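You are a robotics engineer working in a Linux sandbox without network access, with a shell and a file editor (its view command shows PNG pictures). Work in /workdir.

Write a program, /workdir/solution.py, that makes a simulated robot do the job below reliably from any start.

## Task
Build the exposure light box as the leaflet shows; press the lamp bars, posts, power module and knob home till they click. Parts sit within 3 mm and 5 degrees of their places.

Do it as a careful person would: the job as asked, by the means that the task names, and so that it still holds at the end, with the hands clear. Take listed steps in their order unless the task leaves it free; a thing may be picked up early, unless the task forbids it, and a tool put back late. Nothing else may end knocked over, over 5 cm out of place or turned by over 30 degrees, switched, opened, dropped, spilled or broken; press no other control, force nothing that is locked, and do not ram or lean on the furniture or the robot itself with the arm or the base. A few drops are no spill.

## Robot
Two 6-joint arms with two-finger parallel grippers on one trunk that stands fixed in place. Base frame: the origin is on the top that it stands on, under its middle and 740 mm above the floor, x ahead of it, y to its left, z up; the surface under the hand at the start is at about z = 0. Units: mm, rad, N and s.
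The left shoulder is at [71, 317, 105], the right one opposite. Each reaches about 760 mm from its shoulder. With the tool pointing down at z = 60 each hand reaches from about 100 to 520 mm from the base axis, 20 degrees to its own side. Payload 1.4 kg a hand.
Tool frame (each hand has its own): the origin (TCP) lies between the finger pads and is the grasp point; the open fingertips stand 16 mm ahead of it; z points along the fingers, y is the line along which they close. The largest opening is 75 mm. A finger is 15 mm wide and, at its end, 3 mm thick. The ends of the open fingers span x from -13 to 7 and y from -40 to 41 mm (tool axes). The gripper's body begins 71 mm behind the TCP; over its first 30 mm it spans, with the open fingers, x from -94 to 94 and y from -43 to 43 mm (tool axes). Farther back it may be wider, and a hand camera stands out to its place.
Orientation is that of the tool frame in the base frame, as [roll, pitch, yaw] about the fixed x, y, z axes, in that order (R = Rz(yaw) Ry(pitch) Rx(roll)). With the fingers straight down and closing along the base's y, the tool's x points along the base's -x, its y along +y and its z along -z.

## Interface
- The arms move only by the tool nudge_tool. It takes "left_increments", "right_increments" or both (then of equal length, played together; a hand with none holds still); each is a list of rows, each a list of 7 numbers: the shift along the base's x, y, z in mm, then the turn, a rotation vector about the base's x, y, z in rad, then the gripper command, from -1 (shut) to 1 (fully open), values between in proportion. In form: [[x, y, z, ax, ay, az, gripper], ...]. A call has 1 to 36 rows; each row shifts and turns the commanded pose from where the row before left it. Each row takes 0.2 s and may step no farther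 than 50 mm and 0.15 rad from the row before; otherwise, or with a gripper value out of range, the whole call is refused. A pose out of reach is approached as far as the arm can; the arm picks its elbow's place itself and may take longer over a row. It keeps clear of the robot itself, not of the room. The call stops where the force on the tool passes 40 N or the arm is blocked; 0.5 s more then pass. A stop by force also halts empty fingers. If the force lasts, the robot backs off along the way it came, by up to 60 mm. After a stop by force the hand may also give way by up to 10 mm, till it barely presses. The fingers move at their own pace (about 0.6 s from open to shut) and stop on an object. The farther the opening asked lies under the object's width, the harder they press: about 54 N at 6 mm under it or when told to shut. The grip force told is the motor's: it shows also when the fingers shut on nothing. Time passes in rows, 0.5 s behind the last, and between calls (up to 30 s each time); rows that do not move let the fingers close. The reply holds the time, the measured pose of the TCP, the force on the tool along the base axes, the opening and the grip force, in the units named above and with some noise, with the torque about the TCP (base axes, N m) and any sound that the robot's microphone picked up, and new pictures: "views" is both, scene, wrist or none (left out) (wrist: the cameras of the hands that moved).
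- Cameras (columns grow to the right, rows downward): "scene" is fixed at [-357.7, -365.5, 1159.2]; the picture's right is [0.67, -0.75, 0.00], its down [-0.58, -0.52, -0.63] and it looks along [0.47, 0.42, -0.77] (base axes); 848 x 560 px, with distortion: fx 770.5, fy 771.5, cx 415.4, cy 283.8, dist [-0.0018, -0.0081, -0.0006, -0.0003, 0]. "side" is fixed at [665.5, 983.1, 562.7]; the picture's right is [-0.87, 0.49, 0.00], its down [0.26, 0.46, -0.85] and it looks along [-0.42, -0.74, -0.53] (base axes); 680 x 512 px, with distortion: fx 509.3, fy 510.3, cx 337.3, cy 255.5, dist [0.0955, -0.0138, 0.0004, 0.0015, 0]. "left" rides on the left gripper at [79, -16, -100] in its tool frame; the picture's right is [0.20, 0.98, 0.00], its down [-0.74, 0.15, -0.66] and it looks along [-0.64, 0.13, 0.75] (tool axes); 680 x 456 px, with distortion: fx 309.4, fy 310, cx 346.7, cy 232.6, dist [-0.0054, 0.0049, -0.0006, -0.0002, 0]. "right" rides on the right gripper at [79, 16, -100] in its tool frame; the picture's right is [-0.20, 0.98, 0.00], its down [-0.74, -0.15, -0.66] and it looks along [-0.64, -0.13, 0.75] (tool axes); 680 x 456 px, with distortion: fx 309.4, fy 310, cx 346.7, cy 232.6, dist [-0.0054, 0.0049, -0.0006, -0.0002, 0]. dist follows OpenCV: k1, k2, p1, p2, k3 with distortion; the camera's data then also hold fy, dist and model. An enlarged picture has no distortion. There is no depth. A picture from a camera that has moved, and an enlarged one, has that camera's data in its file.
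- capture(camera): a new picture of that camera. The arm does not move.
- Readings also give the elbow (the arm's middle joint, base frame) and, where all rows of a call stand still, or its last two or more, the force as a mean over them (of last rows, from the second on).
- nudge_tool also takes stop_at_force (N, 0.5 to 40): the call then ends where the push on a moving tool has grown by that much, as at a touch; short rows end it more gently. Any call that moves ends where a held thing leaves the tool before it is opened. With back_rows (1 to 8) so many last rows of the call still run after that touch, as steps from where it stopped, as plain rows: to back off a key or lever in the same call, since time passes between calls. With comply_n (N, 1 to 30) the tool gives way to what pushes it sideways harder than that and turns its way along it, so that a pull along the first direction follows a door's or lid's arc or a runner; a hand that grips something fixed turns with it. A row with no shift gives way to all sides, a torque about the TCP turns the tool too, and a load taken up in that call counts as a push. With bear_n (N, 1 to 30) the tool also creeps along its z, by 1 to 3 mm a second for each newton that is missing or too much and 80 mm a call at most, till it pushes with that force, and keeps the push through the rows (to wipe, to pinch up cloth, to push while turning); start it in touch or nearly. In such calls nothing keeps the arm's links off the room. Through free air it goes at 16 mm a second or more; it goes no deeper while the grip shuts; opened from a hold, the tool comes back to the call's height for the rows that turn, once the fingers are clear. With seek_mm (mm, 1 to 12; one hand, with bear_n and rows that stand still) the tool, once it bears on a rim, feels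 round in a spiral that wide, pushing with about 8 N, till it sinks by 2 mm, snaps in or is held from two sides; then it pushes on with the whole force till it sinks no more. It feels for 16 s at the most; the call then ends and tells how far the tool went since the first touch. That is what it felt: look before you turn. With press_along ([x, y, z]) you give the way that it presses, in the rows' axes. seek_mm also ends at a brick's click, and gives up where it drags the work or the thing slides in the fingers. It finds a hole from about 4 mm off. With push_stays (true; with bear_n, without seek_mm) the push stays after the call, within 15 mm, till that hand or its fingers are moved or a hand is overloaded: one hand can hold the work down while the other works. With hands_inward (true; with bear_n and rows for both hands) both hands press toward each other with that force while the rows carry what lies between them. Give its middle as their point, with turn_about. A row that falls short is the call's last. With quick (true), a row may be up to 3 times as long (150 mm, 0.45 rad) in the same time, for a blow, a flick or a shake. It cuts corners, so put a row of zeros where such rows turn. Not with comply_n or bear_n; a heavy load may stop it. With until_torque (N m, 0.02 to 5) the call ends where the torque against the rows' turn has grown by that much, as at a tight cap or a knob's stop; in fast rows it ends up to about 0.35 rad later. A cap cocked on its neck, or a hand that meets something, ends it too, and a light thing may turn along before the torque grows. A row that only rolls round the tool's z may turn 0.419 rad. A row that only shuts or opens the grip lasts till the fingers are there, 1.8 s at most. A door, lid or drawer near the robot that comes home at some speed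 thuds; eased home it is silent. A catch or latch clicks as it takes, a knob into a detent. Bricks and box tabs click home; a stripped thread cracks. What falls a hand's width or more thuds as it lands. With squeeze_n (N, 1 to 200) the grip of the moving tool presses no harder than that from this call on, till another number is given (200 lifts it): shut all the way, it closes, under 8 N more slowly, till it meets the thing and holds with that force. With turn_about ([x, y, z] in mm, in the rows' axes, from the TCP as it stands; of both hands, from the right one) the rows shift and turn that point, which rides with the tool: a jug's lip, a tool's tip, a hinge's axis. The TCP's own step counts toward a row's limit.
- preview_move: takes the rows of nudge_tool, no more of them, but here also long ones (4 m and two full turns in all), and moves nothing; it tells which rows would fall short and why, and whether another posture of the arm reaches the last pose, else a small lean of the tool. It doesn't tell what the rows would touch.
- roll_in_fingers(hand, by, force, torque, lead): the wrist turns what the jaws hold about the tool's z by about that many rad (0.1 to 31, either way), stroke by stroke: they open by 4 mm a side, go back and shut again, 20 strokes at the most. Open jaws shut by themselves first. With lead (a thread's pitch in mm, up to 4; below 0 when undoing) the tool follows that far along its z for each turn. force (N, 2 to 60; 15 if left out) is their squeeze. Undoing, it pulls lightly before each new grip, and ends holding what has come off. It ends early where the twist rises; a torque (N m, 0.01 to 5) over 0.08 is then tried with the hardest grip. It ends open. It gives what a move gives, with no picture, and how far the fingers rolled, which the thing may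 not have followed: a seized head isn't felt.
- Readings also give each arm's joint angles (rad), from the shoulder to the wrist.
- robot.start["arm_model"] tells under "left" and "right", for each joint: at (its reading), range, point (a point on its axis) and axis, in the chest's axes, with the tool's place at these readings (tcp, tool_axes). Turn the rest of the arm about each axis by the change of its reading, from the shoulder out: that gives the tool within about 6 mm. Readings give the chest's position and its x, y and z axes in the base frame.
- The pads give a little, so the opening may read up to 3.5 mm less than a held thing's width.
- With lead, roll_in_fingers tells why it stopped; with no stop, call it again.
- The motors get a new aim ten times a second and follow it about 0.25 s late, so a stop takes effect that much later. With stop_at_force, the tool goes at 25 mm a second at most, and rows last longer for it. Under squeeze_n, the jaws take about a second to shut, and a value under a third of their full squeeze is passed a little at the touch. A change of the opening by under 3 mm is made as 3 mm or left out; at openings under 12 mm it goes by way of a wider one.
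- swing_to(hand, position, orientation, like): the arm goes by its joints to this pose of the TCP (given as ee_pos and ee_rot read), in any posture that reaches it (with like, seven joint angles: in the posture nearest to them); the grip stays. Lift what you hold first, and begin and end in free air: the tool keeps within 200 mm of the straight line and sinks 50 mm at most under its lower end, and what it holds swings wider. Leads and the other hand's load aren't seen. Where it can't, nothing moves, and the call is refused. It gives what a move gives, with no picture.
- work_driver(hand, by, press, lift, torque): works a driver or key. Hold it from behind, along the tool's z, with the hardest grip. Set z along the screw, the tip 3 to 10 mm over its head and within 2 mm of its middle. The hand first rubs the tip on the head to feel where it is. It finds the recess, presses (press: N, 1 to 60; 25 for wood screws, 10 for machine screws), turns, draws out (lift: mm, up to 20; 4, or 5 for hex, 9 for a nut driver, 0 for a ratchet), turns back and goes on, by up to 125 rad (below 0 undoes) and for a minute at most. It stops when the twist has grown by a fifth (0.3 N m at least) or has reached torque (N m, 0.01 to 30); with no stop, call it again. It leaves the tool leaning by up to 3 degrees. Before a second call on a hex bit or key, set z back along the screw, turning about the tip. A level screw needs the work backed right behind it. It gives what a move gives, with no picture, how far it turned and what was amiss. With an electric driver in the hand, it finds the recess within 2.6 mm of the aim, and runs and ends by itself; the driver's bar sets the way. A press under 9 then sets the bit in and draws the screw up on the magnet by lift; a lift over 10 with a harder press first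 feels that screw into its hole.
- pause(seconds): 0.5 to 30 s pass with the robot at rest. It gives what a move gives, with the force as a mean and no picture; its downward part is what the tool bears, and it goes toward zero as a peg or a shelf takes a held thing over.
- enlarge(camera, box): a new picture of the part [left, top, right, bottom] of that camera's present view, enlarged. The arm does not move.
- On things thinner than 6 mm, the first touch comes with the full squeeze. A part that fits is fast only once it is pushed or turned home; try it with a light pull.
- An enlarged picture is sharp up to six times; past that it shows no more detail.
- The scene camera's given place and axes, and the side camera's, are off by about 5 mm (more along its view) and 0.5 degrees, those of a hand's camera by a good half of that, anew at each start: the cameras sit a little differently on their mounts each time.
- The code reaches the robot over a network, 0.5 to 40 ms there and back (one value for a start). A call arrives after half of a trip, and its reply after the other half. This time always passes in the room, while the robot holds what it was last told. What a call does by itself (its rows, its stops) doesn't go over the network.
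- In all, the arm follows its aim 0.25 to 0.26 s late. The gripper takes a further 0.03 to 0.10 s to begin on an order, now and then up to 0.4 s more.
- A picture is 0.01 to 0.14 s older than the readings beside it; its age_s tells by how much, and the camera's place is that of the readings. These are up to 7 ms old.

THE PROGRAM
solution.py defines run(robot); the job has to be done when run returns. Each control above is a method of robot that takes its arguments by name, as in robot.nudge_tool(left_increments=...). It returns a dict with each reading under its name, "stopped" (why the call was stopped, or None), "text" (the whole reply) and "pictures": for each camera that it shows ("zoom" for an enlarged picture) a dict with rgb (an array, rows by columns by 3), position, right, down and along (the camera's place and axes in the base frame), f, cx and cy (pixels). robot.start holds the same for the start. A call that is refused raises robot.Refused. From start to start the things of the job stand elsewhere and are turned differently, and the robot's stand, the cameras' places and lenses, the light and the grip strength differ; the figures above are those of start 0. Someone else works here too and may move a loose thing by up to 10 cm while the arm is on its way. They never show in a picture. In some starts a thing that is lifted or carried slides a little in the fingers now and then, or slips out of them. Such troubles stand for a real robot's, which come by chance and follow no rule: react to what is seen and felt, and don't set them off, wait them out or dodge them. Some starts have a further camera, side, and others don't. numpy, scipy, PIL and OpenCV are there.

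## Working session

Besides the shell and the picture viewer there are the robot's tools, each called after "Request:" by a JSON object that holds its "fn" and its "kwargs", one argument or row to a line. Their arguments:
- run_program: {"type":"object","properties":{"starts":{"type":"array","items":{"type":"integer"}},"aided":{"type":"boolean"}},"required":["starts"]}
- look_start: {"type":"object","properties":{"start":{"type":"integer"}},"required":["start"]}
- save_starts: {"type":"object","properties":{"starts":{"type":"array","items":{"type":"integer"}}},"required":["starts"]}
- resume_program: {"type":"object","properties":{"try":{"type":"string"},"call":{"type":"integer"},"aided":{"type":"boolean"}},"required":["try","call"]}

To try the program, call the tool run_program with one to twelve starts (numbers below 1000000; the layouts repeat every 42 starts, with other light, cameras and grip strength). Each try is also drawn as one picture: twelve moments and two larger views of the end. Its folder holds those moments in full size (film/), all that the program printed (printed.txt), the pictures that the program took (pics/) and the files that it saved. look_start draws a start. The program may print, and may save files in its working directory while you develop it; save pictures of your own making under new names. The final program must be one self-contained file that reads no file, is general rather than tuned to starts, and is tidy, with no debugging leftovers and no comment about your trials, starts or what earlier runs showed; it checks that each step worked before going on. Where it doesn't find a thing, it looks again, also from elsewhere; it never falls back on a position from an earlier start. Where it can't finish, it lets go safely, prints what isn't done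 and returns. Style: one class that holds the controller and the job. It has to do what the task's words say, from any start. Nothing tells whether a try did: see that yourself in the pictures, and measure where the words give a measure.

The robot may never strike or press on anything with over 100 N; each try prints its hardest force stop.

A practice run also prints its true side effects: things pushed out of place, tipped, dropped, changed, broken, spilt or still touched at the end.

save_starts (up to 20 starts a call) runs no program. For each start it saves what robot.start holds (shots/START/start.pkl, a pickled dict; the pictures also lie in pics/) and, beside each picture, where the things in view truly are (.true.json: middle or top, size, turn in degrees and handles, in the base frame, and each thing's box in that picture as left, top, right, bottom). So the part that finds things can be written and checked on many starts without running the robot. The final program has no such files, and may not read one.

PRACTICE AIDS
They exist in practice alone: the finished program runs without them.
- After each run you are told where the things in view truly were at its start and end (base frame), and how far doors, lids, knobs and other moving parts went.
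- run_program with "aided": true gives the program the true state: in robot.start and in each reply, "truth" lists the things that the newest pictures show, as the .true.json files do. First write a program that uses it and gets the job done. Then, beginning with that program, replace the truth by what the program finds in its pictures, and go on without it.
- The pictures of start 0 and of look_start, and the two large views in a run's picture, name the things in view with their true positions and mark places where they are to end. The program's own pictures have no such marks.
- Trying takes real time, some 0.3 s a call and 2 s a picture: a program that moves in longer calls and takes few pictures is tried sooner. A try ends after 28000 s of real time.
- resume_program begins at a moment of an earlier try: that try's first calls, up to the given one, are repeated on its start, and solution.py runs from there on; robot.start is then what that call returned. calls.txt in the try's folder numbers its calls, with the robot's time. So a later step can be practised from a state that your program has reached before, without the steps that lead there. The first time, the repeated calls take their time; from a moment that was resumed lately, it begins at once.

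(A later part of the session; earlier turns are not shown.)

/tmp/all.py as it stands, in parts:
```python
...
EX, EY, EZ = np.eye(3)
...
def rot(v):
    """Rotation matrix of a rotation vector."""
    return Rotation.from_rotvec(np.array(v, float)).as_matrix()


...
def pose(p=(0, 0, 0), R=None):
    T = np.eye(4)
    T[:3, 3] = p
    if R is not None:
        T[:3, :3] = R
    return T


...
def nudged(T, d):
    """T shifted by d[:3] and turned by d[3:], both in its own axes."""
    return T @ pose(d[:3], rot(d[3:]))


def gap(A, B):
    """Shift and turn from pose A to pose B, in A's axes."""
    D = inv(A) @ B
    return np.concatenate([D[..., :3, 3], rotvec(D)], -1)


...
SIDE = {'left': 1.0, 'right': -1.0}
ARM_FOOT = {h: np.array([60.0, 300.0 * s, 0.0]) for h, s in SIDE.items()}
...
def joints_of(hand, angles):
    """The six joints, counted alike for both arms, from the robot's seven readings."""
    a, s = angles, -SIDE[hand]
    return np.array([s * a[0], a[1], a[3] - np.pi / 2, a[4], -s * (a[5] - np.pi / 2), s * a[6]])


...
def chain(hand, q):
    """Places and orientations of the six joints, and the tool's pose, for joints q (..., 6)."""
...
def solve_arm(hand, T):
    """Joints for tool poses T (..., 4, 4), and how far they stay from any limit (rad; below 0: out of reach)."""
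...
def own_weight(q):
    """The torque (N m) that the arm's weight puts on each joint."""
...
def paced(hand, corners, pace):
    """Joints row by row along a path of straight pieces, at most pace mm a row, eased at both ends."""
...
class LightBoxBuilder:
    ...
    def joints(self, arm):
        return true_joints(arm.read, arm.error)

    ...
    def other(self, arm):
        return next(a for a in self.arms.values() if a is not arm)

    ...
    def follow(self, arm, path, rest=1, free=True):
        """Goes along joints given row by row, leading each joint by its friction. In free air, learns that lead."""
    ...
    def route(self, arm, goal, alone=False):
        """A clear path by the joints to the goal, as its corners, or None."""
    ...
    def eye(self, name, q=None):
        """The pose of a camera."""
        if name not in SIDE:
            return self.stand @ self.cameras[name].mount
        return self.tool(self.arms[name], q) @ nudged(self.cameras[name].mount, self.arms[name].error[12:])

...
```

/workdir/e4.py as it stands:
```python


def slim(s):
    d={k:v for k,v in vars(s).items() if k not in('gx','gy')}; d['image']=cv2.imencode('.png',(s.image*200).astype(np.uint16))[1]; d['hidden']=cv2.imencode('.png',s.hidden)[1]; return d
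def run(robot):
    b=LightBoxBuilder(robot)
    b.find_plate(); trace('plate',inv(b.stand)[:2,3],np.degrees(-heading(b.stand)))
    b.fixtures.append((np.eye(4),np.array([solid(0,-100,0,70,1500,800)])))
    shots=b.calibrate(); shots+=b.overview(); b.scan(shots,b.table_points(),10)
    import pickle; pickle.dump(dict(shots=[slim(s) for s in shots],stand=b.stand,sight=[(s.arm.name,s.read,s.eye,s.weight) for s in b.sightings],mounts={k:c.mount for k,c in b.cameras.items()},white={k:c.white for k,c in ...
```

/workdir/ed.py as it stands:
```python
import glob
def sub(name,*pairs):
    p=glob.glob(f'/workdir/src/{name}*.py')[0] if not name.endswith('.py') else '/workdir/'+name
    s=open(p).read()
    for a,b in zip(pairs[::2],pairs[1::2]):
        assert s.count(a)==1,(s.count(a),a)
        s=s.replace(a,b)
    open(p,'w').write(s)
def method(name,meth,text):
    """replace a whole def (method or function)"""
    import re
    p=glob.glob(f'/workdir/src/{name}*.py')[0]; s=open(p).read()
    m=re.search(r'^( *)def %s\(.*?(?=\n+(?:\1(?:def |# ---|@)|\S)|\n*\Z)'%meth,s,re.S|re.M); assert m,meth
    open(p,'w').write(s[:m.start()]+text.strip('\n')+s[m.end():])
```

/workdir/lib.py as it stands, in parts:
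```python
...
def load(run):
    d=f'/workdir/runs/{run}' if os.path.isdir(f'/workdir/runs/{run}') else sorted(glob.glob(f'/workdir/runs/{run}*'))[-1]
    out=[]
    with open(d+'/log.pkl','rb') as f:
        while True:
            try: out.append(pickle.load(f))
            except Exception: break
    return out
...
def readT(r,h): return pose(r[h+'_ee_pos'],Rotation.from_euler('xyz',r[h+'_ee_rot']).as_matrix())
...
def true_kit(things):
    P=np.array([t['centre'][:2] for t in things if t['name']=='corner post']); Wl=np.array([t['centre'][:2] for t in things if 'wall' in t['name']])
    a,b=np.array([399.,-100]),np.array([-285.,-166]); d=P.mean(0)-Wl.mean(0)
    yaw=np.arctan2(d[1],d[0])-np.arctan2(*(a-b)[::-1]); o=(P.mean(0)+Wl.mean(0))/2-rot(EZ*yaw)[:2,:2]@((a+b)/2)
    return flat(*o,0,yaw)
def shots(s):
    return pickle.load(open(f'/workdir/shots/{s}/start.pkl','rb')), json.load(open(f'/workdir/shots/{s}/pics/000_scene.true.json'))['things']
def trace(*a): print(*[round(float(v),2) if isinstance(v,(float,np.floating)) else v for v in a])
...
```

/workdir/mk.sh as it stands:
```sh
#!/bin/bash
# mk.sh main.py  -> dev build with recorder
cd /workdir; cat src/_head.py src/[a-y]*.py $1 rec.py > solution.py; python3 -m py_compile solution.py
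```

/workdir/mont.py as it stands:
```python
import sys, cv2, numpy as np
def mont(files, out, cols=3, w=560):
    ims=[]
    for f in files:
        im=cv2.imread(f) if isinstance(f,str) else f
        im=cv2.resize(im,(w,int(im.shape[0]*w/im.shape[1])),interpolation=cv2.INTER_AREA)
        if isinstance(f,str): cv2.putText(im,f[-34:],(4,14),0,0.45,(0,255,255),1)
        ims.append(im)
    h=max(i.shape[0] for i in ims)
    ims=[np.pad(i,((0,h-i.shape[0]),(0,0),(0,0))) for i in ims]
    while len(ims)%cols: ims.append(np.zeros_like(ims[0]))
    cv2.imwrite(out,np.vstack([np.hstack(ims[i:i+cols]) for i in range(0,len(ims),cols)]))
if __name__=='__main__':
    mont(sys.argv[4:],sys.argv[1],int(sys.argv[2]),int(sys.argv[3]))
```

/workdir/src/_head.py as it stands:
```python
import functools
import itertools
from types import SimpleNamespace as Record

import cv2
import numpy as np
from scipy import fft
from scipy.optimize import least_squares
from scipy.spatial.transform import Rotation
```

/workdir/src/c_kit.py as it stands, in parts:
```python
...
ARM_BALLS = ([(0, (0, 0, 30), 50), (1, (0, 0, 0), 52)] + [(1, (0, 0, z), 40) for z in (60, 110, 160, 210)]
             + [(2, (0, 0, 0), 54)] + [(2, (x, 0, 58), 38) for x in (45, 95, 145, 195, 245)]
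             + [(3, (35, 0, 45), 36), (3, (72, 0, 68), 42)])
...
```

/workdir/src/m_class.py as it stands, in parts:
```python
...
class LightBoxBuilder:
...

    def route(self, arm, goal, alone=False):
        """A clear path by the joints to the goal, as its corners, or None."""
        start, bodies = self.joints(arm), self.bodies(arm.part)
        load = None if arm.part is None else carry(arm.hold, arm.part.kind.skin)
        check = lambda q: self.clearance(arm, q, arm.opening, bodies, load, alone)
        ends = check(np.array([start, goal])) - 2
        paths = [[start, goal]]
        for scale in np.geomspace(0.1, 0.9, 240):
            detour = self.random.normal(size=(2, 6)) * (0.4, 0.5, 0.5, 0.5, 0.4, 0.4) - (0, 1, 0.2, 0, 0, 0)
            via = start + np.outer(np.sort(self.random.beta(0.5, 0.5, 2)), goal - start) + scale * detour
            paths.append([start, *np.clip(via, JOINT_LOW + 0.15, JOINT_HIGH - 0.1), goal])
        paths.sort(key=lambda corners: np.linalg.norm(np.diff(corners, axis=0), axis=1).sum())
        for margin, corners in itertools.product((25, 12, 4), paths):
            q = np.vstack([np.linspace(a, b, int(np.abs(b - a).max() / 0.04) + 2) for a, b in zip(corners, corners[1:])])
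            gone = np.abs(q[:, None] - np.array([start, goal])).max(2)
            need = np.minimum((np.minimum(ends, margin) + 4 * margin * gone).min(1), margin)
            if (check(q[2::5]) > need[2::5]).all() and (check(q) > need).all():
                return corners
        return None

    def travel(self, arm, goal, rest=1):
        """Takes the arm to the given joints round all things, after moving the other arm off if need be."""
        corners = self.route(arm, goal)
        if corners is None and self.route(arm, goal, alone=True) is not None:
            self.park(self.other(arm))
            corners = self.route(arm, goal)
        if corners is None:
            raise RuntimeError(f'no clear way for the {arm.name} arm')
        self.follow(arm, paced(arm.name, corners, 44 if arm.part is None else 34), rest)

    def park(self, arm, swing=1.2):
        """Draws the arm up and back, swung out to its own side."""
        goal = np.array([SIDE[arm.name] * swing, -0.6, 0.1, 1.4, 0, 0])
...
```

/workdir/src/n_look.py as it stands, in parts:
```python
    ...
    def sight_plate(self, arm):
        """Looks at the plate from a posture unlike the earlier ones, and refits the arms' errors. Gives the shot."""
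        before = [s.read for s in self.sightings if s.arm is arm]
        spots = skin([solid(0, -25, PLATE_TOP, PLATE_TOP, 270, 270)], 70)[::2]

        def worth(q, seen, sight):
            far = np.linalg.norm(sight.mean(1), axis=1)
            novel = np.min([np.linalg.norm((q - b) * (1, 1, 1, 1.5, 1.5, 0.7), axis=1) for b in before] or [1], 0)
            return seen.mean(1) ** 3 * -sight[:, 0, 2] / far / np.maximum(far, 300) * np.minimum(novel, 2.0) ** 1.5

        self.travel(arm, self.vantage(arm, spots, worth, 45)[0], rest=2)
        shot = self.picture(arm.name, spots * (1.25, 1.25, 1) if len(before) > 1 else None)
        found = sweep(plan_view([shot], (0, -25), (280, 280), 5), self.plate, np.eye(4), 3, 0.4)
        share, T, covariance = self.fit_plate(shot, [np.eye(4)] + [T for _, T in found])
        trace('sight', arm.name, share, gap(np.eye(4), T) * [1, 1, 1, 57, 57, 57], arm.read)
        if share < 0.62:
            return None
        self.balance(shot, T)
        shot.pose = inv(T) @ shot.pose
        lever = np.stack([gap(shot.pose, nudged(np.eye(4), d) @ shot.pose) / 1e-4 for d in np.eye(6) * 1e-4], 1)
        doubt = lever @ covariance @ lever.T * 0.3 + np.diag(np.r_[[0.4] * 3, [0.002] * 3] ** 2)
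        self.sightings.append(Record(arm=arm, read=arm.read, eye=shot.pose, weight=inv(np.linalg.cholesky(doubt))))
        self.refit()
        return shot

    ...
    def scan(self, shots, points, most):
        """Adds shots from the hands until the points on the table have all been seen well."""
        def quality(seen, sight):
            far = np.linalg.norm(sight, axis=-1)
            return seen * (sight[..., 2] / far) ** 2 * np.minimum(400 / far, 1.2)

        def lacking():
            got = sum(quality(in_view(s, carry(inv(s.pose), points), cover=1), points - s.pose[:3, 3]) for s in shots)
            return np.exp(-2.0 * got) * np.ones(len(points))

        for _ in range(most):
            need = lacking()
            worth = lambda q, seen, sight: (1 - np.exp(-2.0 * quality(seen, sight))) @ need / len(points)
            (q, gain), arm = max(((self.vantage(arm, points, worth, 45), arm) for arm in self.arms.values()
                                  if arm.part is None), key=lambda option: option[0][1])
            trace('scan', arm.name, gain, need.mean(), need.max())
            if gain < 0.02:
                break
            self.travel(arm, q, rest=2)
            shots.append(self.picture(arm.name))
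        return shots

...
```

```bash
cd /workdir && python3 - <<'EOF'
from ed import *
sub('c_',"[(2, (0, 0, 0), 54)] + [(2, (x, 0, 58), 38) for x in (45, 95, 145, 195, 245)]","[(2, (0, 0, 0), 56), (2, (45, 0, 45), 88)] + [(2, (x, 0, 56), 42) for x in (145, 195, 245)]")
method('m_','travel','''
    def travel(self, arm, goal, rest=1):
        """Takes the arm to the given joints round all things, after moving the other arm off if need be."""
        for last in (False, True):
            try:
                return self.follow(arm, paced(arm.name, self.route(arm, goal), 44 if arm.part is None else 34), rest)
            except RuntimeError as trouble:
                trace('travel:', trouble)
                if last or not any(word in str(trouble) for word in ('no clear way', 'would meet')):
                    raise
                self.park(self.other(arm))
''')
method('m_','park','''
    def park(self, arm, swing=1.1):
        """Draws the arm up and back, swung out to its own side."""
        goal = np.array([SIDE[arm.name] * swing, -0.35, -0.1, 1.35, 0, 0])
        if np.abs(goal - self.joints(arm)).max() > 0.1:
            self.follow(arm, paced(arm.name, self.route(arm, goal), 44))
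''')
sub('m_',"""                return corners
        return None""","""                return corners
        raise RuntimeError(f'no clear way for the {arm.name} arm')""","def route(self, arm, goal, alone=False):","def route(self, arm, goal):","bodies, load, alone)","bodies, load)","as its corners, or None.","as its corners.","product((25, 12, 4), paths):","product((25, 12, 4), paths if ends[1] > -2 else ()):")
sub('n_',"""            self.travel(arm, q, rest=2)
            shots.append""","""            self.park(self.other(arm))
            self.travel(arm, q, rest=2)
            shots.append""","if share < 0.62:","if share < 0.75:")
EOF
./mk.sh e4.py
```

```text
(no output)
```

Request:
{"fn": "run_program", "kwargs": {
  "starts": [0,2,11,14,21,28],
  "aided": true
}}

```text
start 0: the program ran to its end; ended at 134 s after 66 calls; force stops 0; side effects: none; picture: runs/010_start0/film.png
truly, at the start (base frame, mm): short wall middle [350.0, 527.0, 41.0], turned -103.0 degrees; short wall middle [383.0, 519.0, 41.0], turned -103.0 degrees; long wall middle [416.0, 512.0, 41.0], turned -103.0 degrees; long wall middle [449.0, 504.0, 41.0], turned -103.0 degrees; glass top middle [564.0, 477.0, 17.0], turned -103.0 degrees; pressure lid middle [458.0, -57.0, 28.0], turned -103.0 degrees; lamp bar middle [132.0, -9.0, 8.0], turned 121.0 degrees; lamp bar middle [273.0, -10.0, 17.0], turned -103.0 degrees; lamp bar middle [316.0, -19.0, 17.0], turned -103.0 degrees; lamp bar middle [273.0, -234.0, 13.0], turned 9.0 degrees; corner post middle [229.0, -148.0, 52.0], turned -103.0 degrees; corner post middle [283.0, -161.0, 52.0], turned -103.0 degrees; corner post middle [336.0, -173.0, 52.0], turned -103.0 degrees; corner post middle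 [390.0, -185.0, 52.0], turned -103.0 degrees; power module middle [313.0, 294.0, 21.0], turned -103.0 degrees; timer knob middle [153.0, 132.0, 10.0], turned 31.0 degrees
truly, at the end (base frame, mm): short wall middle [350.0, 527.0, 41.0], turned -103.0 degrees; short wall middle [383.0, 519.0, 41.0], turned -103.0 degrees; long wall middle [416.0, 512.0, 41.0], turned -103.0 degrees; long wall middle [449.0, 504.0, 41.0], turned -103.0 degrees; glass top middle [564.0, 477.0, 17.0], turned -103.0 degrees; pressure lid middle [458.0, -57.0, 28.0], turned -103.0 degrees; lamp bar middle [132.0, -9.0, 8.0], turned 121.0 degrees; lamp bar middle [273.0, -10.0, 17.0], turned -103.0 degrees; lamp bar middle [316.0, -19.0, 17.0], turned -103.0 degrees; lamp bar middle [273.0, -234.0, 13.0], turned 9.0 degrees; corner post middle [229.0, -148.0, 52.0], turned -103.0 degrees; corner post middle [283.0, -161.0, 52.0], turned -103.0 degrees; corner post middle [336.0, -173.0, 52.0], turned -103.0 degrees; corner post middle [390.0, -185.0, 52.0], turned -103.0 degrees; power module middle [313.0, 294.0, 21.0], turned -103.0 degrees; timer knob middle [153.0, 132.0, 10.0], turned 31.0 degrees

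start 2: the program ran to its end; ended at 170 s after 63 calls; force stops 0; side effects: none; picture: runs/010_start2/film.png
truly, at the start (base frame, mm): short wall middle [225.0, 90.0, 41.0], turned -83.0 degrees; short wall middle [259.0, 94.0, 41.0], turned -83.0 degrees; long wall middle [293.0, 99.0, 41.0], turned -83.0 degrees; long wall middle [326.0, 103.0, 41.0], turned -83.0 degrees; glass top middle [443.0, 118.0, 17.0], turned -83.0 degrees; pressure lid middle [530.0, -420.0, 28.0], turned -83.0 degrees; lamp bar middle [520.0, -641.0, 8.0], turned 21.0 degrees; lamp bar middle [265.0, -471.0, 16.0], turned 16.0 degrees; lamp bar middle [384.0, -434.0, 17.0], turned -83.0 degrees; lamp bar middle [427.0, -428.0, 17.0], turned -83.0 degrees; corner post middle [347.0, -585.0, 52.0], turned -83.0 degrees; corner post middle [402.0, -578.0, 52.0], turned -83.0 degrees; corner post middle [456.0, -571.0, 52.0], turned -83.0 degrees; corner post middle [511.0, -564.0, 52.0], turned -83.0 degrees; power module middle [69.0, -103.0, 12.0], turned 38.0 degrees; timer knob middle [175.0, 13.0, 10.0], turned -153.0 degrees
truly, at the end (base frame, mm): short wall middle [225.0, 90.0, 41.0], turned -83.0 degrees; short wall middle [259.0, 94.0, 41.0], turned -83.0 degrees; long wall middle [293.0, 99.0, 41.0], turned -83.0 degrees; long wall middle [326.0, 103.0, 41.0], turned -83.0 degrees; glass top middle [443.0, 118.0, 17.0], turned -83.0 degrees; pressure lid middle [530.0, -420.0, 28.0], turned -83.0 degrees; lamp bar middle [520.0, -641.0, 8.0], turned 21.0 degrees; lamp bar middle [265.0, -471.0, 16.0], turned 16.0 degrees; lamp bar middle [384.0, -434.0, 17.0], turned -83.0 degrees; lamp bar middle [427.0, -428.0, 17.0], turned -83.0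 degrees; corner post middle [347.0, -585.0, 52.0], turned -83.0 degrees; corner post middle [402.0, -578.0, 52.0], turned -83.0 degrees; corner post middle [456.0, -571.0, 52.0], turned -83.0 degrees; corner post middle [511.0, -564.0, 52.0], turned -83.0 degrees; power module middle [69.0, -103.0, 12.0], turned 38.0 degrees; timer knob middle [175.0, 13.0, 10.0], turned -153.0 degrees

start 11: the program ran to its end; ended at 124 s after 57 calls; force stops 0; side effects: none; picture: runs/010_start11/film.png
truly, at the start (base frame, mm): short wall middle [550.0, 560.0, 41.0], turned -127.0 degrees; short wall middle [577.0, 539.0, 41.0], turned -127.0 degrees; long wall middle [604.0, 519.0, 41.0], turned -127.0 degrees; long wall middle [631.0, 498.0, 41.0], turned -127.0 degrees; glass top middle [801.0, 444.0, 17.0], turned 50.0 degrees; pressure lid middle [409.0, -17.0, 28.0], turned -127.0 degrees; lamp bar middle [225.0, 129.0, 17.0], turned -127.0 degrees; lamp bar middle [106.0, -78.0, 13.0], turned 1.0 degrees; lamp bar middle [295.0, 76.0, 17.0], turned -127.0 degrees; lamp bar middle [100.0, 153.0, 8.0], turned 20.0 degrees; corner post middle [163.0, -6.0, 52.0], turned -127.0 degrees; corner post middle [207.0, -40.0, 52.0], turned -127.0 degrees; corner post middle [250.0, -73.0, 52.0], turned -127.0 degrees; corner post middle [294.0, -106.0, 52.0], turned -127.0 degrees; power module middle [339.0, 545.0, 12.0], turned 68.0 degrees; timer knob middle [346.0, 263.0, 19.0], turned -127.0 degrees
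truly, at the end (base frame, mm): short wall middle [550.0, 560.0, 41.0], turned -127.0 degrees; short wall middle [577.0, 539.0, 41.0], turned -127.0 degrees; long wall middle [604.0, 519.0, 41.0], turned -127.0 degrees; long wall middle [631.0, 498.0, 41.0], turned -127.0 degrees; glass top middle [801.0, 444.0, 17.0], turned 50.0 degrees; pressure lid middle [409.0, -17.0, 28.0], turned -127.0 degrees; lamp bar middle [225.0, 129.0, 17.0], turned -127.0 degrees; lamp bar middle [106.0, -78.0, 13.0], turned 1.0 degrees; lamp bar middle [295.0, 76.0, 17.0], turned -127.0 degrees; lamp bar middle [100.0, 153.0, 8.0], turned 20.0 degrees; corner post middle [163.0, -6.0, 52.0], turned -127.0 degrees; corner post middle [207.0, -40.0, 52.0], turned -127.0 degrees; corner post middle [250.0, -73.0, 52.0], turned -127.0 degrees; corner post middle [294.0, -106.0, 52.0], turned -127.0 degrees; power module middle [339.0, 545.0, 12.0], turned 68.0 degrees; timer knob middle [346.0, 263.0, 19.0], turned -127.0 degrees

start 14: the program ran to its end; ended at 150 s after 70 calls; force stops 0; side effects: none; picture: runs/010_start14/film.png
truly, at the start (base frame, mm): short wall middle [260.0, 455.0, 41.0], turned -93.0 degrees; short wall middle [294.0, 453.0, 41.0], turned -93.0 degrees; long wall middle [328.0, 451.0, 41.0], turned -93.0 degrees; long wall middle [362.0, 449.0, 41.0], turned -93.0 degrees; glass top middle [480.0, 442.0, 17.0], turned -93.0 degrees; pressure lid middle [464.0, -103.0, 28.0], turned -93.0 degrees; lamp bar middle [297.0, -368.0, 8.0], turned 133.0 degrees; lamp bar middle [273.0, -86.0, 17.0], turned -93.0 degrees; lamp bar middle [317.0, -89.0, 17.0], turned -93.0 degrees; lamp bar middle [119.0, -79.0, 8.0], turned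 -62.0 degrees; corner post middle [253.0, -230.0, 52.0], turned -93.0 degrees; corner post middle [308.0, -234.0, 52.0], turned -93.0 degrees; corner post middle [363.0, -237.0, 52.0], turned -93.0 degrees; corner post middle [418.0, -240.0, 52.0], turned -93.0 degrees; power module middle [263.0, 220.0, 21.0], turned -93.0 degrees; timer knob middle [196.0, 21.0, 15.0], turned 100.0 degrees
truly, at the end (base frame, mm): short wall middle [260.0, 455.0, 41.0], turned -93.0 degrees; short wall middle [294.0, 453.0, 41.0], turned -93.0 degrees; long wall middle [328.0, 451.0, 41.0], turned -93.0 degrees; long wall middle [362.0, 449.0, 41.0], turned -93.0 degrees; glass top middle [480.0, 442.0, 17.0], turned -93.0 degrees; pressure lid middle [464.0, -103.0, 28.0], turned -93.0 degrees; lamp bar middle [297.0, -368.0, 8.0], turned 133.0 degrees; lamp bar middle [273.0, -86.0, 17.0], turned -93.0 degrees; lamp bar middle [317.0, -89.0, 17.0], turned -93.0 degrees; lamp bar middle [119.0, -79.0, 8.0], turned -62.0 degrees; corner post middle [253.0, -230.0, 52.0], turned -93.0 degrees; corner post middle [308.0, -234.0, 52.0], turned -93.0 degrees; corner post middle [363.0, -237.0, 52.0], turned -93.0 degrees; corner post middle [418.0, -240.0, 52.0], turned -93.0 degrees; power module middle [263.0, 220.0, 21.0], turned -93.0 degrees; timer knob middle [196.0, 21.0, 15.0], turned 100.0 degrees

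start 21: the program ran to its end; ended at 157 s after 64 calls; force stops 0; side effects: none; picture: runs/010_start21/film.png
truly, at the start (base frame, mm): short wall middle [271.0, 391.0, 41.0], turned -100.0 degrees; short wall middle [305.0, 385.0, 41.0], turned -100.0 degrees; long wall middle [338.0, 379.0, 41.0], turned -100.0 degrees; long wall middle [371.0, 373.0, 41.0], turned -100.0 degrees; glass top middle [487.0, 352.0, 17.0], turned -100.0 degrees; pressure lid middle [406.0, -187.0, 28.0], turned -100.0 degrees; lamp bar middle [135.0, -147.0, 15.0], turned -44.0 degrees; lamp bar middle [450.0, -454.0, 8.0], turned -59.0 degrees; lamp bar middle [263.0, -156.0, 17.0], turned -100.0 degrees; lamp bar middle [306.0, -164.0, 17.0], turned -100.0 degrees; corner post middle [182.0, -289.0, 52.0], turned -100.0 degrees; corner post middle [236.0, -299.0, 52.0], turned -100.0 degrees; corner post middle [290.0, -309.0, 52.0], turned -100.0 degrees; corner post middle [344.0, -318.0, 52.0], turned -100.0 degrees; power module middle [246.0, 157.0, 21.0], turned -100.0 degrees; timer knob middle [272.0, 275.0, 19.0], turned -39.0 degrees
truly, at the end (base frame, mm): short wall middle [271.0, 391.0, 41.0], turned -100.0 degrees; short wall middle [305.0, 385.0, 41.0], turned -100.0 degrees; long wall middle [338.0, 379.0, 41.0], turned -100.0 degrees; long wall middle [371.0, 373.0, 41.0], turned -100.0 degrees; glass top middle [487.0, 352.0, 17.0], turned -100.0 degrees; pressure lid middle [406.0, -187.0, 28.0], turned -100.0 degrees; lamp bar middle [135.0, -147.0, 15.0], turned -44.0 degrees; lamp bar middle [450.0, -454.0, 8.0], turned -59.0 degrees; lamp bar middle [263.0, -156.0, 17.0], turned -100.0 degrees; lamp bar middle [306.0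, -164.0, 17.0], turned -100.0 degrees; corner post middle [182.0, -289.0, 52.0], turned -100.0 degrees; corner post middle [236.0, -299.0, 52.0], turned -100.0 degrees; corner post middle [290.0, -309.0, 52.0], turned -100.0 degrees; corner post middle [344.0, -318.0, 52.0], turned -100.0 degrees; power module middle [246.0, 157.0, 21.0], turned -100.0 degrees; timer knob middle [272.0, 275.0, 19.0], turned -39.0 degrees

start 28: the program crashed; ended at 75 s after 28 calls; force stops 0; side effects: none; picture: runs/010_start28/film.png
truly, at the start (base frame, mm): short wall middle [252.0, 664.0, 41.0], turned -94.0 degrees; short wall middle [286.0, 662.0, 41.0], turned -94.0 degrees; long wall middle [320.0, 660.0, 41.0], turned -94.0 degrees; long wall middle [354.0, 657.0, 41.0], turned -94.0 degrees; glass top middle [472.0, 650.0, 17.0], turned -94.0 degrees; pressure lid middle [456.0, 105.0, 28.0], turned -94.0 degrees; lamp bar middle [354.0, -111.0, 14.0], turned -48.0 degrees; lamp bar middle [208.0, -88.0, 8.0], turned 6.0 degrees; lamp bar middle [91.0, 130.0, 8.0], turned 64.0 degrees; lamp bar middle [353.0, 116.0, 17.0], turned -94.0 degrees; corner post middle [245.0, -22.0, 52.0], turned -94.0 degrees; corner post middle [300.0, -26.0, 52.0], turned -94.0 degrees; corner post middle [355.0, -29.0, 52.0], turned -94.0 degrees; corner post middle [410.0, -32.0, 52.0], turned -94.0 degrees; power module middle [119.0, 583.0, 12.0], turned 166.0 degrees; timer knob middle [171.0, 160.0, 10.0], turned -99.0 degrees
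truly, at the end (base frame, mm): short wall middle [252.0, 664.0, 41.0], turned -94.0 degrees; short wall middle [286.0, 662.0, 41.0], turned -94.0 degrees; long wall middle [320.0, 660.0, 41.0], turned -94.0 degrees; long wall middle [354.0, 657.0, 41.0], turned -94.0 degrees; glass top middle [472.0, 650.0, 17.0], turned -94.0 degrees; pressure lid middle [456.0, 105.0, 28.0], turned -94.0 degrees; lamp bar middle [354.0, -111.0, 14.0], turned -48.0 degrees; lamp bar middle [208.0, -88.0, 8.0], turned 6.0 degrees; lamp bar middle [91.0, 130.0, 8.0], turned 64.0 degrees; lamp bar middle [353.0, 116.0, 17.0], turned -94.0 degrees; corner post middle [245.0, -22.0, 52.0], turned -94.0 degrees; corner post middle [300.0, -26.0, 52.0], turned -94.0 degrees; corner post middle [355.0, -29.0, 52.0], turned -94.0 degrees; corner post middle [410.0, -32.0, 52.0], turned -94.0 degrees; power module middle [119.0, 583.0, 12.0], turned 166.0 degrees; timer knob middle [171.0, 160.0, 10.0], turned -99.0 degrees
Traceback (most recent call last):
  File "solution.py", line 1151, in run
    _R=_Rec(robot); _run(_R)
                    ~~~~^^^^
  File "solution.py", line 1125, in run
    shots=b.calibrate(); shots+=b.overview(); b.scan(shots,b.table_points(),10)
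  File "solution.py", line 1063, in calibrate
    own = list(itertools.islice(good, 8))
  File "solution.py", line 1062, in <genexpr>
    good = (shot for shot in (self.sight_plate(arm) for _ in range(14)) if shot)
                             ^^^^^^^^^^^^^^^^^^^^^^^^^^^^^^^^^^^^^^^^^^
  File "solution.py", line 1062, in <genexpr>
    good = (shot for shot in (self.sight_plate(arm) for _ in range(14)) if shot)
                              ~~~~~~~~~~~~~~~~^^^^^
  File "solution.py", line 1017, in sight_plate
    self.travel(arm, self.vantage(arm, spots, worth, 45)[0], rest=2)
    ~~~~~~~~~~~^^^^^^^^^^^^^^^^^^^^^^^^^^^^^^^^^^^^^^^^^^^^^^^^^^^^^
  File "solution.py", line 892, in travel
    return self.follow(arm, paced(arm.name, self.route(arm, goal), 44 if arm.part is None else 34), rest)
                                            ~~~~~~~~~~^^^^^^^^^^^
  File "solution.py", line 886, in route
    raise RuntimeError(f'no clear way for the {arm.name} arm')
RuntimeError: no clear way for the right arm
```

```bash
cd /workdir; for d in $(ls -d runs/* | tail -6); do echo $d; grep -v -e sight -e refit -e scan $d/trace.txt | cut -c1-200; grep sight $d/trace.txt | awk '{printf "%s ",$6}'; echo; grep refit $d/trace.txt | tail -1;  grep scan $d/trace.txt | awk '{printf "%s:%s ",$5,$6}'; echo; done
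```

```text
runs/010_start0
[3 t8 c2] plate [478.34 192.59] -102.78
[19 t44 c6] left [ 0.13  0.16 -0.05 -2.22  0.4   0.88] [ 0.    0.02  0.12  0.06 -0.75  0.34] [0.38 1.36 4.55] [-0.16  0.02  0.04] band [2.34 3.38 5.94 6.   4.52 4.74]
[44 t100 c12] right [-2.02  0.08  0.43  1.29  1.25  1.13] [0.   0.03 0.08 0.23 0.6  0.12] [-0.52 -3.37 -1.17] [-0.18 -0.25 -0.15] band [1.   4.16 4.77 3.37 2.67 4.79]
[46 t104 c12] scene 0.98 [-13.81  -0.67   7.92   0.37   1.16   1.31]
[47 t104 c12] side 0.98 [-27.63  -0.79   3.91   0.19   1.14   0.81]
0.96 0.98 0.97 0.95 0.97 0.97 0.97 0.97 0.67 0.45 0.4 0.36 0.99 0.96 0.99 0.98 0.99 0.98 0.98 0.98 
[44 t100 c12]   refit rms 1.42 [499.5  186.97] -104.54
left:0.09 left:0.07 left:0.06 left:0.04 left:0.03 right:0.03 left:0.02 
runs/010_start11
[3 t8 c2] plate [531.72 201.17] -127.53
[19 t45 c6] left [ 0.31  0.22  0.23 -1.79 -1.43 -2.48] [ 0.    0.05  0.02  0.59 -0.25  0.85] [-4.18  0.54  3.02] [-0.25  0.1   0.11] band [3.37 5.07 6.58 4.4  5.74 5.  ]
[36 t84 c10] right [-0.37 -0.3   1.09 -0.89 -0.39  0.35] [0.   0.06 0.   0.28 0.1  0.2 ] [-2.16 -0.34  0.31] [-0.03 -0.21 -0.09] band [1.87 4.95 5.   5.22 2.69 3.3 ]
[38 t90 c10] scene 0.97 [-9.56  4.   -5.27  0.42 -0.37  0.52]
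[39 t90 c10] side 0.85 [-8.03  1.64  2.96 -0.15 -0.04  0.32]
0.98 0.98 0.98 0.98 0.98 0.99 0.95 0.96 0.98 0.97 1.0 0.97 0.97 0.99 0.99 0.96 
[36 t84 c10]   refit rms 1.91 [549.21 196.83] -127.64
left:0.1 left:0.06 right:0.04 left:0.03 left:0.02 left:0.02 
runs/010_start14
[9 t15 c4] plate [471.7  165.88] -93.25
[29 t56 c8] left [-0.16 -0.59  1.47  2.01  2.48  0.74] [ 0.    0.1  -0.    0.69 -0.14  0.53] [ 0.12 -1.05 -3.81] [ 0.35 -0.08 -0.02] band [1.76 2.97 5.04 4.04 2.78 1.63]
[48 t100 c13] right [ 0.39  0.09  0.85  1.15  1.24 -2.72] [0.   0.04 0.03 0.41 0.46 0.23] [ 2.9  -0.61 -2.24] [-0.12 -0.09 -0.34] band [2.9  4.95 6.78 5.46 3.93 3.08]
[50 t105 c14] scene 0.54 [  5.41   6.39 -30.65  -1.08   2.47  -0.85]
[51 t105 c14] side 0.41 [ 1.86 -1.23 -4.25  0.1   1.02 -0.85]
0.31 0.98 0.98 0.66 0.99 0.99 0.95 0.99 0.99 0.97 0.98 0.62 0.99 0.97 0.99 0.97 0.99 0.98 0.99 
[48 t100 c13]   refit rms 2.09 [443.7  160.13] -92.83
left:0.09 left:0.09 right:0.06 left:0.05 left:0.03 left:0.03 left:0.02 right:0.02 
runs/010_start2
[3 t8 c2] plate [ 469.54 -175.58] -82.59
[19 t52 c6] right [ 0.63 -0.69  0.53 -3.71 -1.46  2.83] [ 0.    0.07 -0.02  0.33  0.46  0.18] [-1.16  0.2   4.99] [-0.01 -0.09  0.1 ] band [4.03 1.78 4.   3.28 6.01 6.02]
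[38 t106 c11] left [ 1.45  0.18  0.87  0.81  2.12 -1.69] [-0.    0.01 -0.01  0.28  0.23  0.02] [ 2.86 -1.43 -2.07] [ 0.11  0.11 -0.08] band [2.27 3.57 5.   4.   2.94 3.5 ]
[40 t113 c11] scene 0.97 [ 2.05  2.47 -4.09 -0.28 -1.14 -1.15]
[41 t113 c11] side 0.5 [ 2.03 -7.86 -7.6  -0.06 -2.2   0.51]
0.97 0.98 0.98 0.98 0.98 0.99 0.98 0.98 0.52 0.94 0.97 0.92 0.98 0.93 0.87 0.94 0.96 
[38 t106 c11]   refit rms 1.23 [ 483.34 -155.78] -80.92
left:0.1 right:0.1 left:0.08 right:0.04 right:0.05 left:0.03 right:0.03 right:0.02 
runs/010_start21
[3 t8 c2] plate [404.7   64.16] -100.3
[19 t42 c6] left [-0.6  -0.52  1.55 -1.71  1.28  5.36] [-0.    0.04 -0.09  0.51  0.26 -0.02] [ 1.09 -5.7  -1.66] [ 0.03 -0.08  0.08] band [2.88 2.84 6.   4.39 3.   3.6 ]
[36 t81 c10] right [-0.25  0.63  0.65  0.26 -1.28 -1.7 ] [-0.    0.01 -0.09  0.38  0.02  0.84] [ 0.91 -2.56 -0.52] [-0.23 -0.23 -0.35] band [1.4  3.31 3.89 5.   3.38 2.67]
[38 t88 c10] scene 0.93 [ 0.43 -3.1  10.45  0.41  0.43  0.42]
[39 t88 c10] side 0.95 [-6.46  4.27  9.69 -0.05  0.24  0.21]
0.97 0.98 0.99 0.95 0.98 0.98 0.99 0.98 0.97 0.96 0.98 0.99 0.97 0.97 0.97 0.98 
[36 t81 c10]   refit rms 1.74 [433.4   66.34] -100.72
left:0.12 left:0.11 right:0.06 left:0.04 right:0.04 left:0.03 right:0.03 left:0.02 
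runs/010_start28
[3 t8 c2] plate [425.56 372.43] -93.33
[19 t50 c6] left [ 0.9   0.11  0.63 -1.45 -1.84  0.4 ] [-0.   -0.    0.03  0.16 -0.86  0.49] [-0.67 -3.9  -6.89] [-0.71  0.21  0.26] band [2.38 2.27 5.   4.   4.6  5.03]
[28 t75 c8] travel: no clear way for the right arm
[28 t75 c8] travel: no clear way for the right arm
0.98 0.98 0.99 0.96 0.92 0.98 0.98 0.99 0.96 0.94 0.95 0.96 
[28 t75 c8]   refit rms 1.36 [451.16 360.33] -93.62
```

```bash
cd /workdir && cat > t16.py <<'EOF'
from lib import *
D=[]
for n in (0,2,11,14,21):
    S=pickle.load(open(f'runs/010_start{n}/survey.pkl','rb')); K=true_kit(shots(n)[1])
    L=load(f'010_start{n}'); lag={h:[] for h in SIDE}; cmd={h:readT(L[0][3],h) for h in SIDE}
    for _,name,kw,r,dt in L:
        for h in SIDE:
            if h+'_increments' in kw:
                for row in kw[h+'_increments']: cmd[h]=pose(cmd[h][:3,3]+row[:3],rot(row[3:6])@cmd[h][:3,:3])
                q=joints_of(h,r[h+'_joint angles']); lag[h].append((q,solve_arm(h,cmd[h])[0]-q))
    for h in SIDE:
        o=[s for s in S['sight'] if s[0]==h]; Q=np.array([s[1] for s in o])
        D.append(Record(n=n,h=h,K=K,Q=Q,C=np.array([s[2] for s in o]),W=np.array([s[3] for s in o]),M=S['mounts'][h],lag=np.sign(np.diff(Q,axis=0,prepend=[[SIDE[h]*1.2,-.35,-.1,1.35,0,0]]))))
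pickle.dump(D,open('D.pkl','wb'))
G=dict(off=[.03]*6,cam=[3]*3+[.006]*3,sag=[1e-5,.003,.003,.01,.01,.01],base=[5,5,5,.01,.01,1e-6],basexy=[5,5,1e-6,1e-6,1e-6,1e-6],play=[.005]*6,dirn=[.003]*6,gain=[.01]*6,s1=[.005]*6,c1=[.005]*6,link=[2]*6)
def fit(d,use):
    sig=np.concatenate([G[k] for k in use]); tau=own_weight(d.Q)
    def res(u,full=False):
        p={k:np.zeros(6) for k in G}; p.update(zip(use,(u*sig).reshape(-1,6)))
        q=d.Q+p['off']+p['sag']*tau+p['play']*np.tanh(tau/.05)+p['dirn']*d.lag+p['gain']*d.Q+p['s1']*np.sin(d.Q)+p['c1']*np.cos(d.Q)
        pl,tu,T=chain(d.h,q); l=p['link']; T[:,:3,3]+=tu[:,0]@[l[0],l[1],0]+tu[:,1]@[0,0,l[2]]+tu[:,2]@[l[3],0,0]+tu[:,3]@[l[4],0,l[5]]
        r=gap(d.K@d.C,pose(ARM_FOOT[d.h])@nudged(np.eye(4),p['base']+p['basexy'])@pose(-ARM_FOOT[d.h])@T@nudged(d.M,p['cam']))
        if full: return r,p
        return np.r_[np.einsum('nij,nj->ni',d.W,r).ravel(),u]
    s=least_squares(res,np.zeros(len(sig))); ev=2*s.cost+np.linalg.slogdet(s.jac.T@s.jac)[1]
    return ev,*res(s.x,True)
if __name__=='__main__':
  use=['off','cam']
  for it in range(5):
    sc={k:np.array([fit(d,use+[k])[0] for d in D]) for k in G if k not in use}
    k=min(sc,key=lambda k:sc[k].sum()); print({k:round(v.sum()) for k,v in sc.items()},sc[k].round()); use.append(k)
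  R=[fit(d,use) for d in D]; print(np.vstack([r[1] for r in R]).std(0)*[1,1,1,57,57,57])
  for k in use[2:]: print(k); print(np.array([r[2][k]*([1,1,1,57,57,57] if 'base' in k else 1 if k=='link' else 57) for r in R]).T)
EOF
python3 t16.py
```

```text
{'sag': 4595, 'base': 1454, 'basexy': 2551, 'play': 5446, 'dirn': 4617, 'gain': 4526, 's1': 4589, 'c1': 5017, 'link': 3928} [121. 138. 173. 137. 126. 146. 161. 174. 136. 142.]
{'sag': 1394, 'basexy': 1440, 'play': 1458, 'dirn': 1475, 'gain': 1497, 's1': 1432, 'c1': 1447, 'link': 1478} [129. 135. 156. 135. 126. 134. 154. 154. 135. 136.]
{'basexy': 1377, 'play': 1428, 'dirn': 1476, 'gain': 1513, 's1': 1444, 'c1': 1422, 'link': 1452} [130. 133. 154. 135. 127. 133. 146. 149. 136. 135.]
{'play': 1410, 'dirn': 1459, 'gain': 1497, 's1': 1427, 'c1': 1405, 'link': 1436} [133. 136. 154. 138. 129. 135. 149. 153. 139. 138.]
{'play': 1436, 'dirn': 1482, 'gain': 1512, 's1': 1447, 'link': 1461} [135. 141. 158. 140. 133. 140. 151. 154. 143. 141.]
[0.52 0.58 0.4  0.08 0.07 0.07]
base
[[ 1.36  7.05  5.98 -4.88  2.67  4.56 10.5   9.37  2.3   4.7 ]
 [ 1.1  -0.41  2.5   1.32  2.11 -1.04  1.33  1.32  0.68  1.49]
 [-4.95 -4.64 -1.47 -3.73 -4.27 -3.12 -6.2  -6.36 -3.86 -1.98]
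 [ 0.03 -0.28 -0.12 -0.06  0.15 -0.19  0.19 -0.1   0.15 -0.31]
 [-1.21 -0.59 -1.03  0.02 -1.   -1.01 -0.83 -0.87 -0.55 -0.99]
 [ 0.    0.    0.    0.    0.   -0.   -0.   -0.   -0.    0.  ]]
sag
[[-0.   -0.    0.   -0.   -0.    0.   -0.   -0.   -0.    0.  ]
 [-0.    0.03  0.01  0.05  0.06  0.05  0.03  0.06  0.04  0.03]
 [ 0.01  0.02 -0.08 -0.01 -0.    0.16  0.02  0.01 -0.03  0.02]
 [ 0.09  0.32  0.46  0.22  0.14  0.05  0.28  0.33  0.27  0.38]
 [ 0.03  0.22  0.38  0.01  0.22  0.22  0.34  0.03  0.7   0.53]
 [-0.03 -0.01  0.16  0.01 -0.04 -0.04  0.16  0.05 -0.02 -0.  ]]
basexy
[[ 1.36  7.05  5.98 -4.88  2.67  4.56 10.5   9.37  2.3   4.7 ]
 [ 1.1  -0.41  2.5   1.32  2.11 -1.04  1.33  1.32  0.68  1.49]
 [ 0.    0.   -0.   -0.   -0.   -0.    0.   -0.    0.   -0.  ]
 [ 0.   -0.   -0.   -0.    0.   -0.    0.   -0.    0.   -0.  ]
 [-0.   -0.   -0.    0.   -0.   -0.   -0.   -0.   -0.   -0.  ]
 [ 0.    0.    0.    0.    0.   -0.   -0.   -0.   -0.    0.  ]]
c1
[[-0.08 -0.   -0.18  0.06 -0.04 -0.04 -0.03 -0.11 -0.12  0.06]
 [-0.    0.13  0.04  0.06  0.02  0.02  0.02 -0.01 -0.04  0.03]
 [ 0.06  0.08 -0.   -0.09 -0.02  0.01  0.    0.1  -0.17  0.12]
 [ 0.11 -0.01  0.07  0.05  0.07 -0.03  0.07  0.02  0.04 -0.02]
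 [ 0.03 -0.04 -0.19 -0.13 -0.09 -0.21 -0.12 -0.05 -0.06  0.24]
 [ 0.02  0.04 -0.15  0.06  0.12  0.15  0.13  0.06 -0.08  0.09]]
play
[[-0.    0.   -0.   -0.    0.   -0.   -0.    0.    0.   -0.  ]
 [ 0.02  0.    0.02 -0.02  0.01  0.01  0.02  0.   -0.01  0.01]
 [ 0.01 -0.    0.03 -0.01 -0.   -0.01  0.    0.01  0.02  0.01]
 [-0.04  0.05  0.03 -0.08 -0.01 -0.    0.09  0.06 -0.02  0.01]
 [ 0.16  0.05  0.06  0.15  0.01  0.02  0.12  0.16  0.02 -0.05]
 [ 0.01  0.02  0.07  0.04  0.04  0.02 -0.01  0.04 -0.06  0.1 ]]
```

```bash
cd /workdir && cat > t17.py <<'EOF'
from lib import *
D=pickle.load(open('D.pkl','rb'))
z=1e-7
G=dict(off=[.03]*6,cam=[3]*3+[.006]*3,sag=[1e-5,.001,.001,.006,.006,.006],base=[3,3,3,.01,.01,z],play=[.002]*6,dirn=[.001]*6,gain=[.003]*6,s1=[.003]*6,c1=[.003]*6,link=[1]*6)
S=dict(K=[20,20,z,z,z,.02],tilt=[z,z,3,.015,.015,z],scale=[.01,z,z,z,z,z])
def fit(ds,use):
    ua=[k for k in use if k in G]; us=[k for k in use if k in S]
    sig=np.concatenate([S[k] for k in us]+[G[k] for k in ua]*2); taus=[own_weight(d.Q) for d in ds]
    def res(u,full=False):
        x=(u*sig).reshape(-1,6); out=[];R=[];P=[]
        for i,(d,tau) in enumerate(zip(ds,taus)):
            p={k:np.zeros(6) for k in [*G,*S]}; p.update(zip(us,x)); p.update(zip(ua,x[len(us)+i*len(ua):]))
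            q=d.Q+p['off']+p['sag']*tau+p['play']*np.tanh(tau/.05)+p['dirn']*d.lag+p['gain']*d.Q+p['s1']*np.sin(d.Q)+p['c1']*np.cos(d.Q)
            pl,tu,T=chain(d.h,q); l=p['link']; T[:,:3,3]+=tu[:,0]@[l[0],l[1],0]+tu[:,1]@[0,0,l[2]]+tu[:,2]@[l[3],0,0]+tu[:,3]@[l[4],0,l[5]]
            C=d.C.copy(); C[:,:3,3]+=(C[:,:3,3]-EZ*29)*p['scale'][0]
            r=gap(nudged(d.K,p['K']+p['tilt'])@C,pose(ARM_FOOT[d.h])@nudged(np.eye(4),p['base'])@pose(-ARM_FOOT[d.h])@T@nudged(d.M,p['cam']))
            R.append(r);P.append(p); out.append(np.einsum('nij,nj->ni',d.W,r).ravel())
        if full: return np.vstack(R),P
        return np.concatenate(out+[u])
    s=least_squares(res,np.zeros(len(sig))); ev=2*s.cost+np.linalg.slogdet(s.jac.T@s.jac)[1]
    return ev,*res(s.x,True)
DD=[D[i:i+2] for i in range(0,10,2)]
use=['K','off','cam','sag']
for it in range(3):
    sc={k:np.array([fit(d,use+[k])[0] for d in DD]) for k in [*G,*S] if k not in use}
    k=min(sc,key=lambda k:sc[k].sum()); print({k:round(v.sum()) for k,v in sc.items()},sc[k].round()); use.append(k)
R=[fit(d,use) for d in DD]; print(np.vstack([r[1] for r in R]).std(0)*[1,1,1,57,57,57])
for k in use: print(k); print(np.array([p[k]*([1,1,1,57,57,57] if k in('base','K','tilt','cam') else 1 if k=='link' else 57) for r in R for p in r[2][:1+(k in G)]]).T)
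EOF
python3 t17.py
```

```text
{'base': 1350, 'play': 2357, 'dirn': 2243, 'gain': 2261, 's1': 2275, 'c1': 2299, 'link': 2165, 'tilt': 1384, 'scale': 2345} [257. 286. 258. 281. 268.]
{'play': 1356, 'dirn': 1359, 'gain': 1392, 's1': 1380, 'c1': 1364, 'link': 1377, 'tilt': 1340, 'scale': 1367} [254. 289. 255. 274. 268.]
{'play': 1346, 'dirn': 1348, 'gain': 1380, 's1': 1368, 'c1': 1353, 'link': 1365, 'scale': 1354} [254. 289. 259. 273. 271.]
[0.54 0.58 0.43 0.09 0.08 0.07]
K
[[  7.85  -7.24   7.38   2.31   5.61]
 [ -4.34   4.59  -2.62 -20.51  -5.94]
 [ -0.    -0.    -0.     0.     0.  ]
 [ -0.    -0.     0.     0.     0.  ]
 [ -0.    -0.    -0.    -0.    -0.  ]
 [ -0.81   1.64  -0.35   0.23  -0.34]]
off
[[-0.92 -1.2   1.31  2.27  0.21 -0.28 -0.46  0.06 -0.94 -0.34]
 [ 0.52  0.31  0.66 -0.47  0.47  0.17  0.16  0.08 -0.28  0.37]
 [ 0.36 -0.05  0.76 -0.38 -0.06  0.35  0.23  0.22  0.39  0.37]
 [-1.39  2.    0.99 -2.94 -0.42 -0.12  3.41  2.28 -0.68  0.48]
 [ 0.38  1.41  1.77 -1.39 -1.6  -0.06  2.3   1.52  1.08 -0.72]
 [ 0.59  1.64 -2.16  2.79 -2.69  0.96  0.45 -2.21  4.88 -1.16]]
cam
[[ 0.45 -0.59  2.87 -0.77 -3.95 -2.04 -0.05  2.94  0.64  1.67]
 [ 2.63 -3.15 -1.93  0.83  1.14 -0.22 -0.29  0.83 -5.13 -1.62]
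 [ 2.43 -1.5  -0.97  3.79  2.32  0.79 -3.92 -4.63 -2.33 -2.76]
 [ 0.19 -0.15  0.22 -0.01 -0.14  0.12  0.44 -0.02  0.02 -0.21]
 [-0.05 -0.19  0.02 -0.09  0.06 -0.05 -0.03  0.04 -0.15 -0.12]
 [-0.04 -0.06 -0.2   0.1   0.05  0.09  0.01 -0.2   0.12 -0.24]]
sag
[[ 0.   -0.   -0.   -0.   -0.   -0.   -0.    0.   -0.   -0.  ]
 [-0.    0.03  0.01  0.05  0.06  0.05  0.04  0.06  0.04  0.03]
 [ 0.02  0.01 -0.04  0.   -0.    0.06  0.01  0.01 -0.01  0.02]
 [ 0.09  0.3   0.43  0.21  0.11  0.14  0.29  0.31  0.25  0.33]
 [ 0.1   0.17  0.3   0.08  0.18  0.2   0.35  0.18  0.48  0.31]
 [-0.01  0.02  0.04  0.03  0.01 -0.01  0.07  0.05 -0.05  0.06]]
base
[[-1.15  1.28  2.23 -2.31 -0.2   0.35  0.37  0.09 -0.56  0.72]
 [ 1.49 -1.34  1.48 -1.66  2.66 -2.57 -0.05  0.08 -0.76  0.86]
 [ 0.47 -0.26  0.54 -0.6   0.51  0.65 -0.45 -0.21 -0.18  0.46]
 [ 0.07 -0.22 -0.02 -0.14  0.2  -0.07  0.13 -0.13  0.32 -0.24]
 [-0.5   0.12 -0.56  0.4  -0.3  -0.37 -0.05 -0.14  0.06 -0.38]
 [ 0.   -0.    0.    0.    0.    0.   -0.    0.    0.    0.  ]]
tilt
[[ 0.    0.   -0.   -0.    0.  ]
 [-0.   -0.   -0.   -0.   -0.  ]
 [-0.21  0.06 -1.15  0.66 -0.28]
 [-0.74 -0.41 -0.61 -0.78 -0.61]
 [-0.1  -0.04 -0.37 -0.1   0.01]
 [ 0.   -0.    0.    0.    0.  ]]
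play
[[ 0.   -0.   -0.    0.    0.   -0.   -0.   -0.   -0.   -0.  ]
 [ 0.    0.    0.   -0.    0.    0.    0.    0.   -0.    0.  ]
 [ 0.   -0.    0.   -0.   -0.    0.    0.    0.    0.    0.  ]
 [-0.01  0.01  0.   -0.01 -0.   -0.    0.02  0.01 -0.    0.  ]
 [ 0.13  0.05  0.03  0.11  0.01  0.05  0.1   0.12  0.04 -0.02]
 [-0.    0.02  0.06  0.03  0.04  0.02  0.01  0.03 -0.03  0.07]]
```

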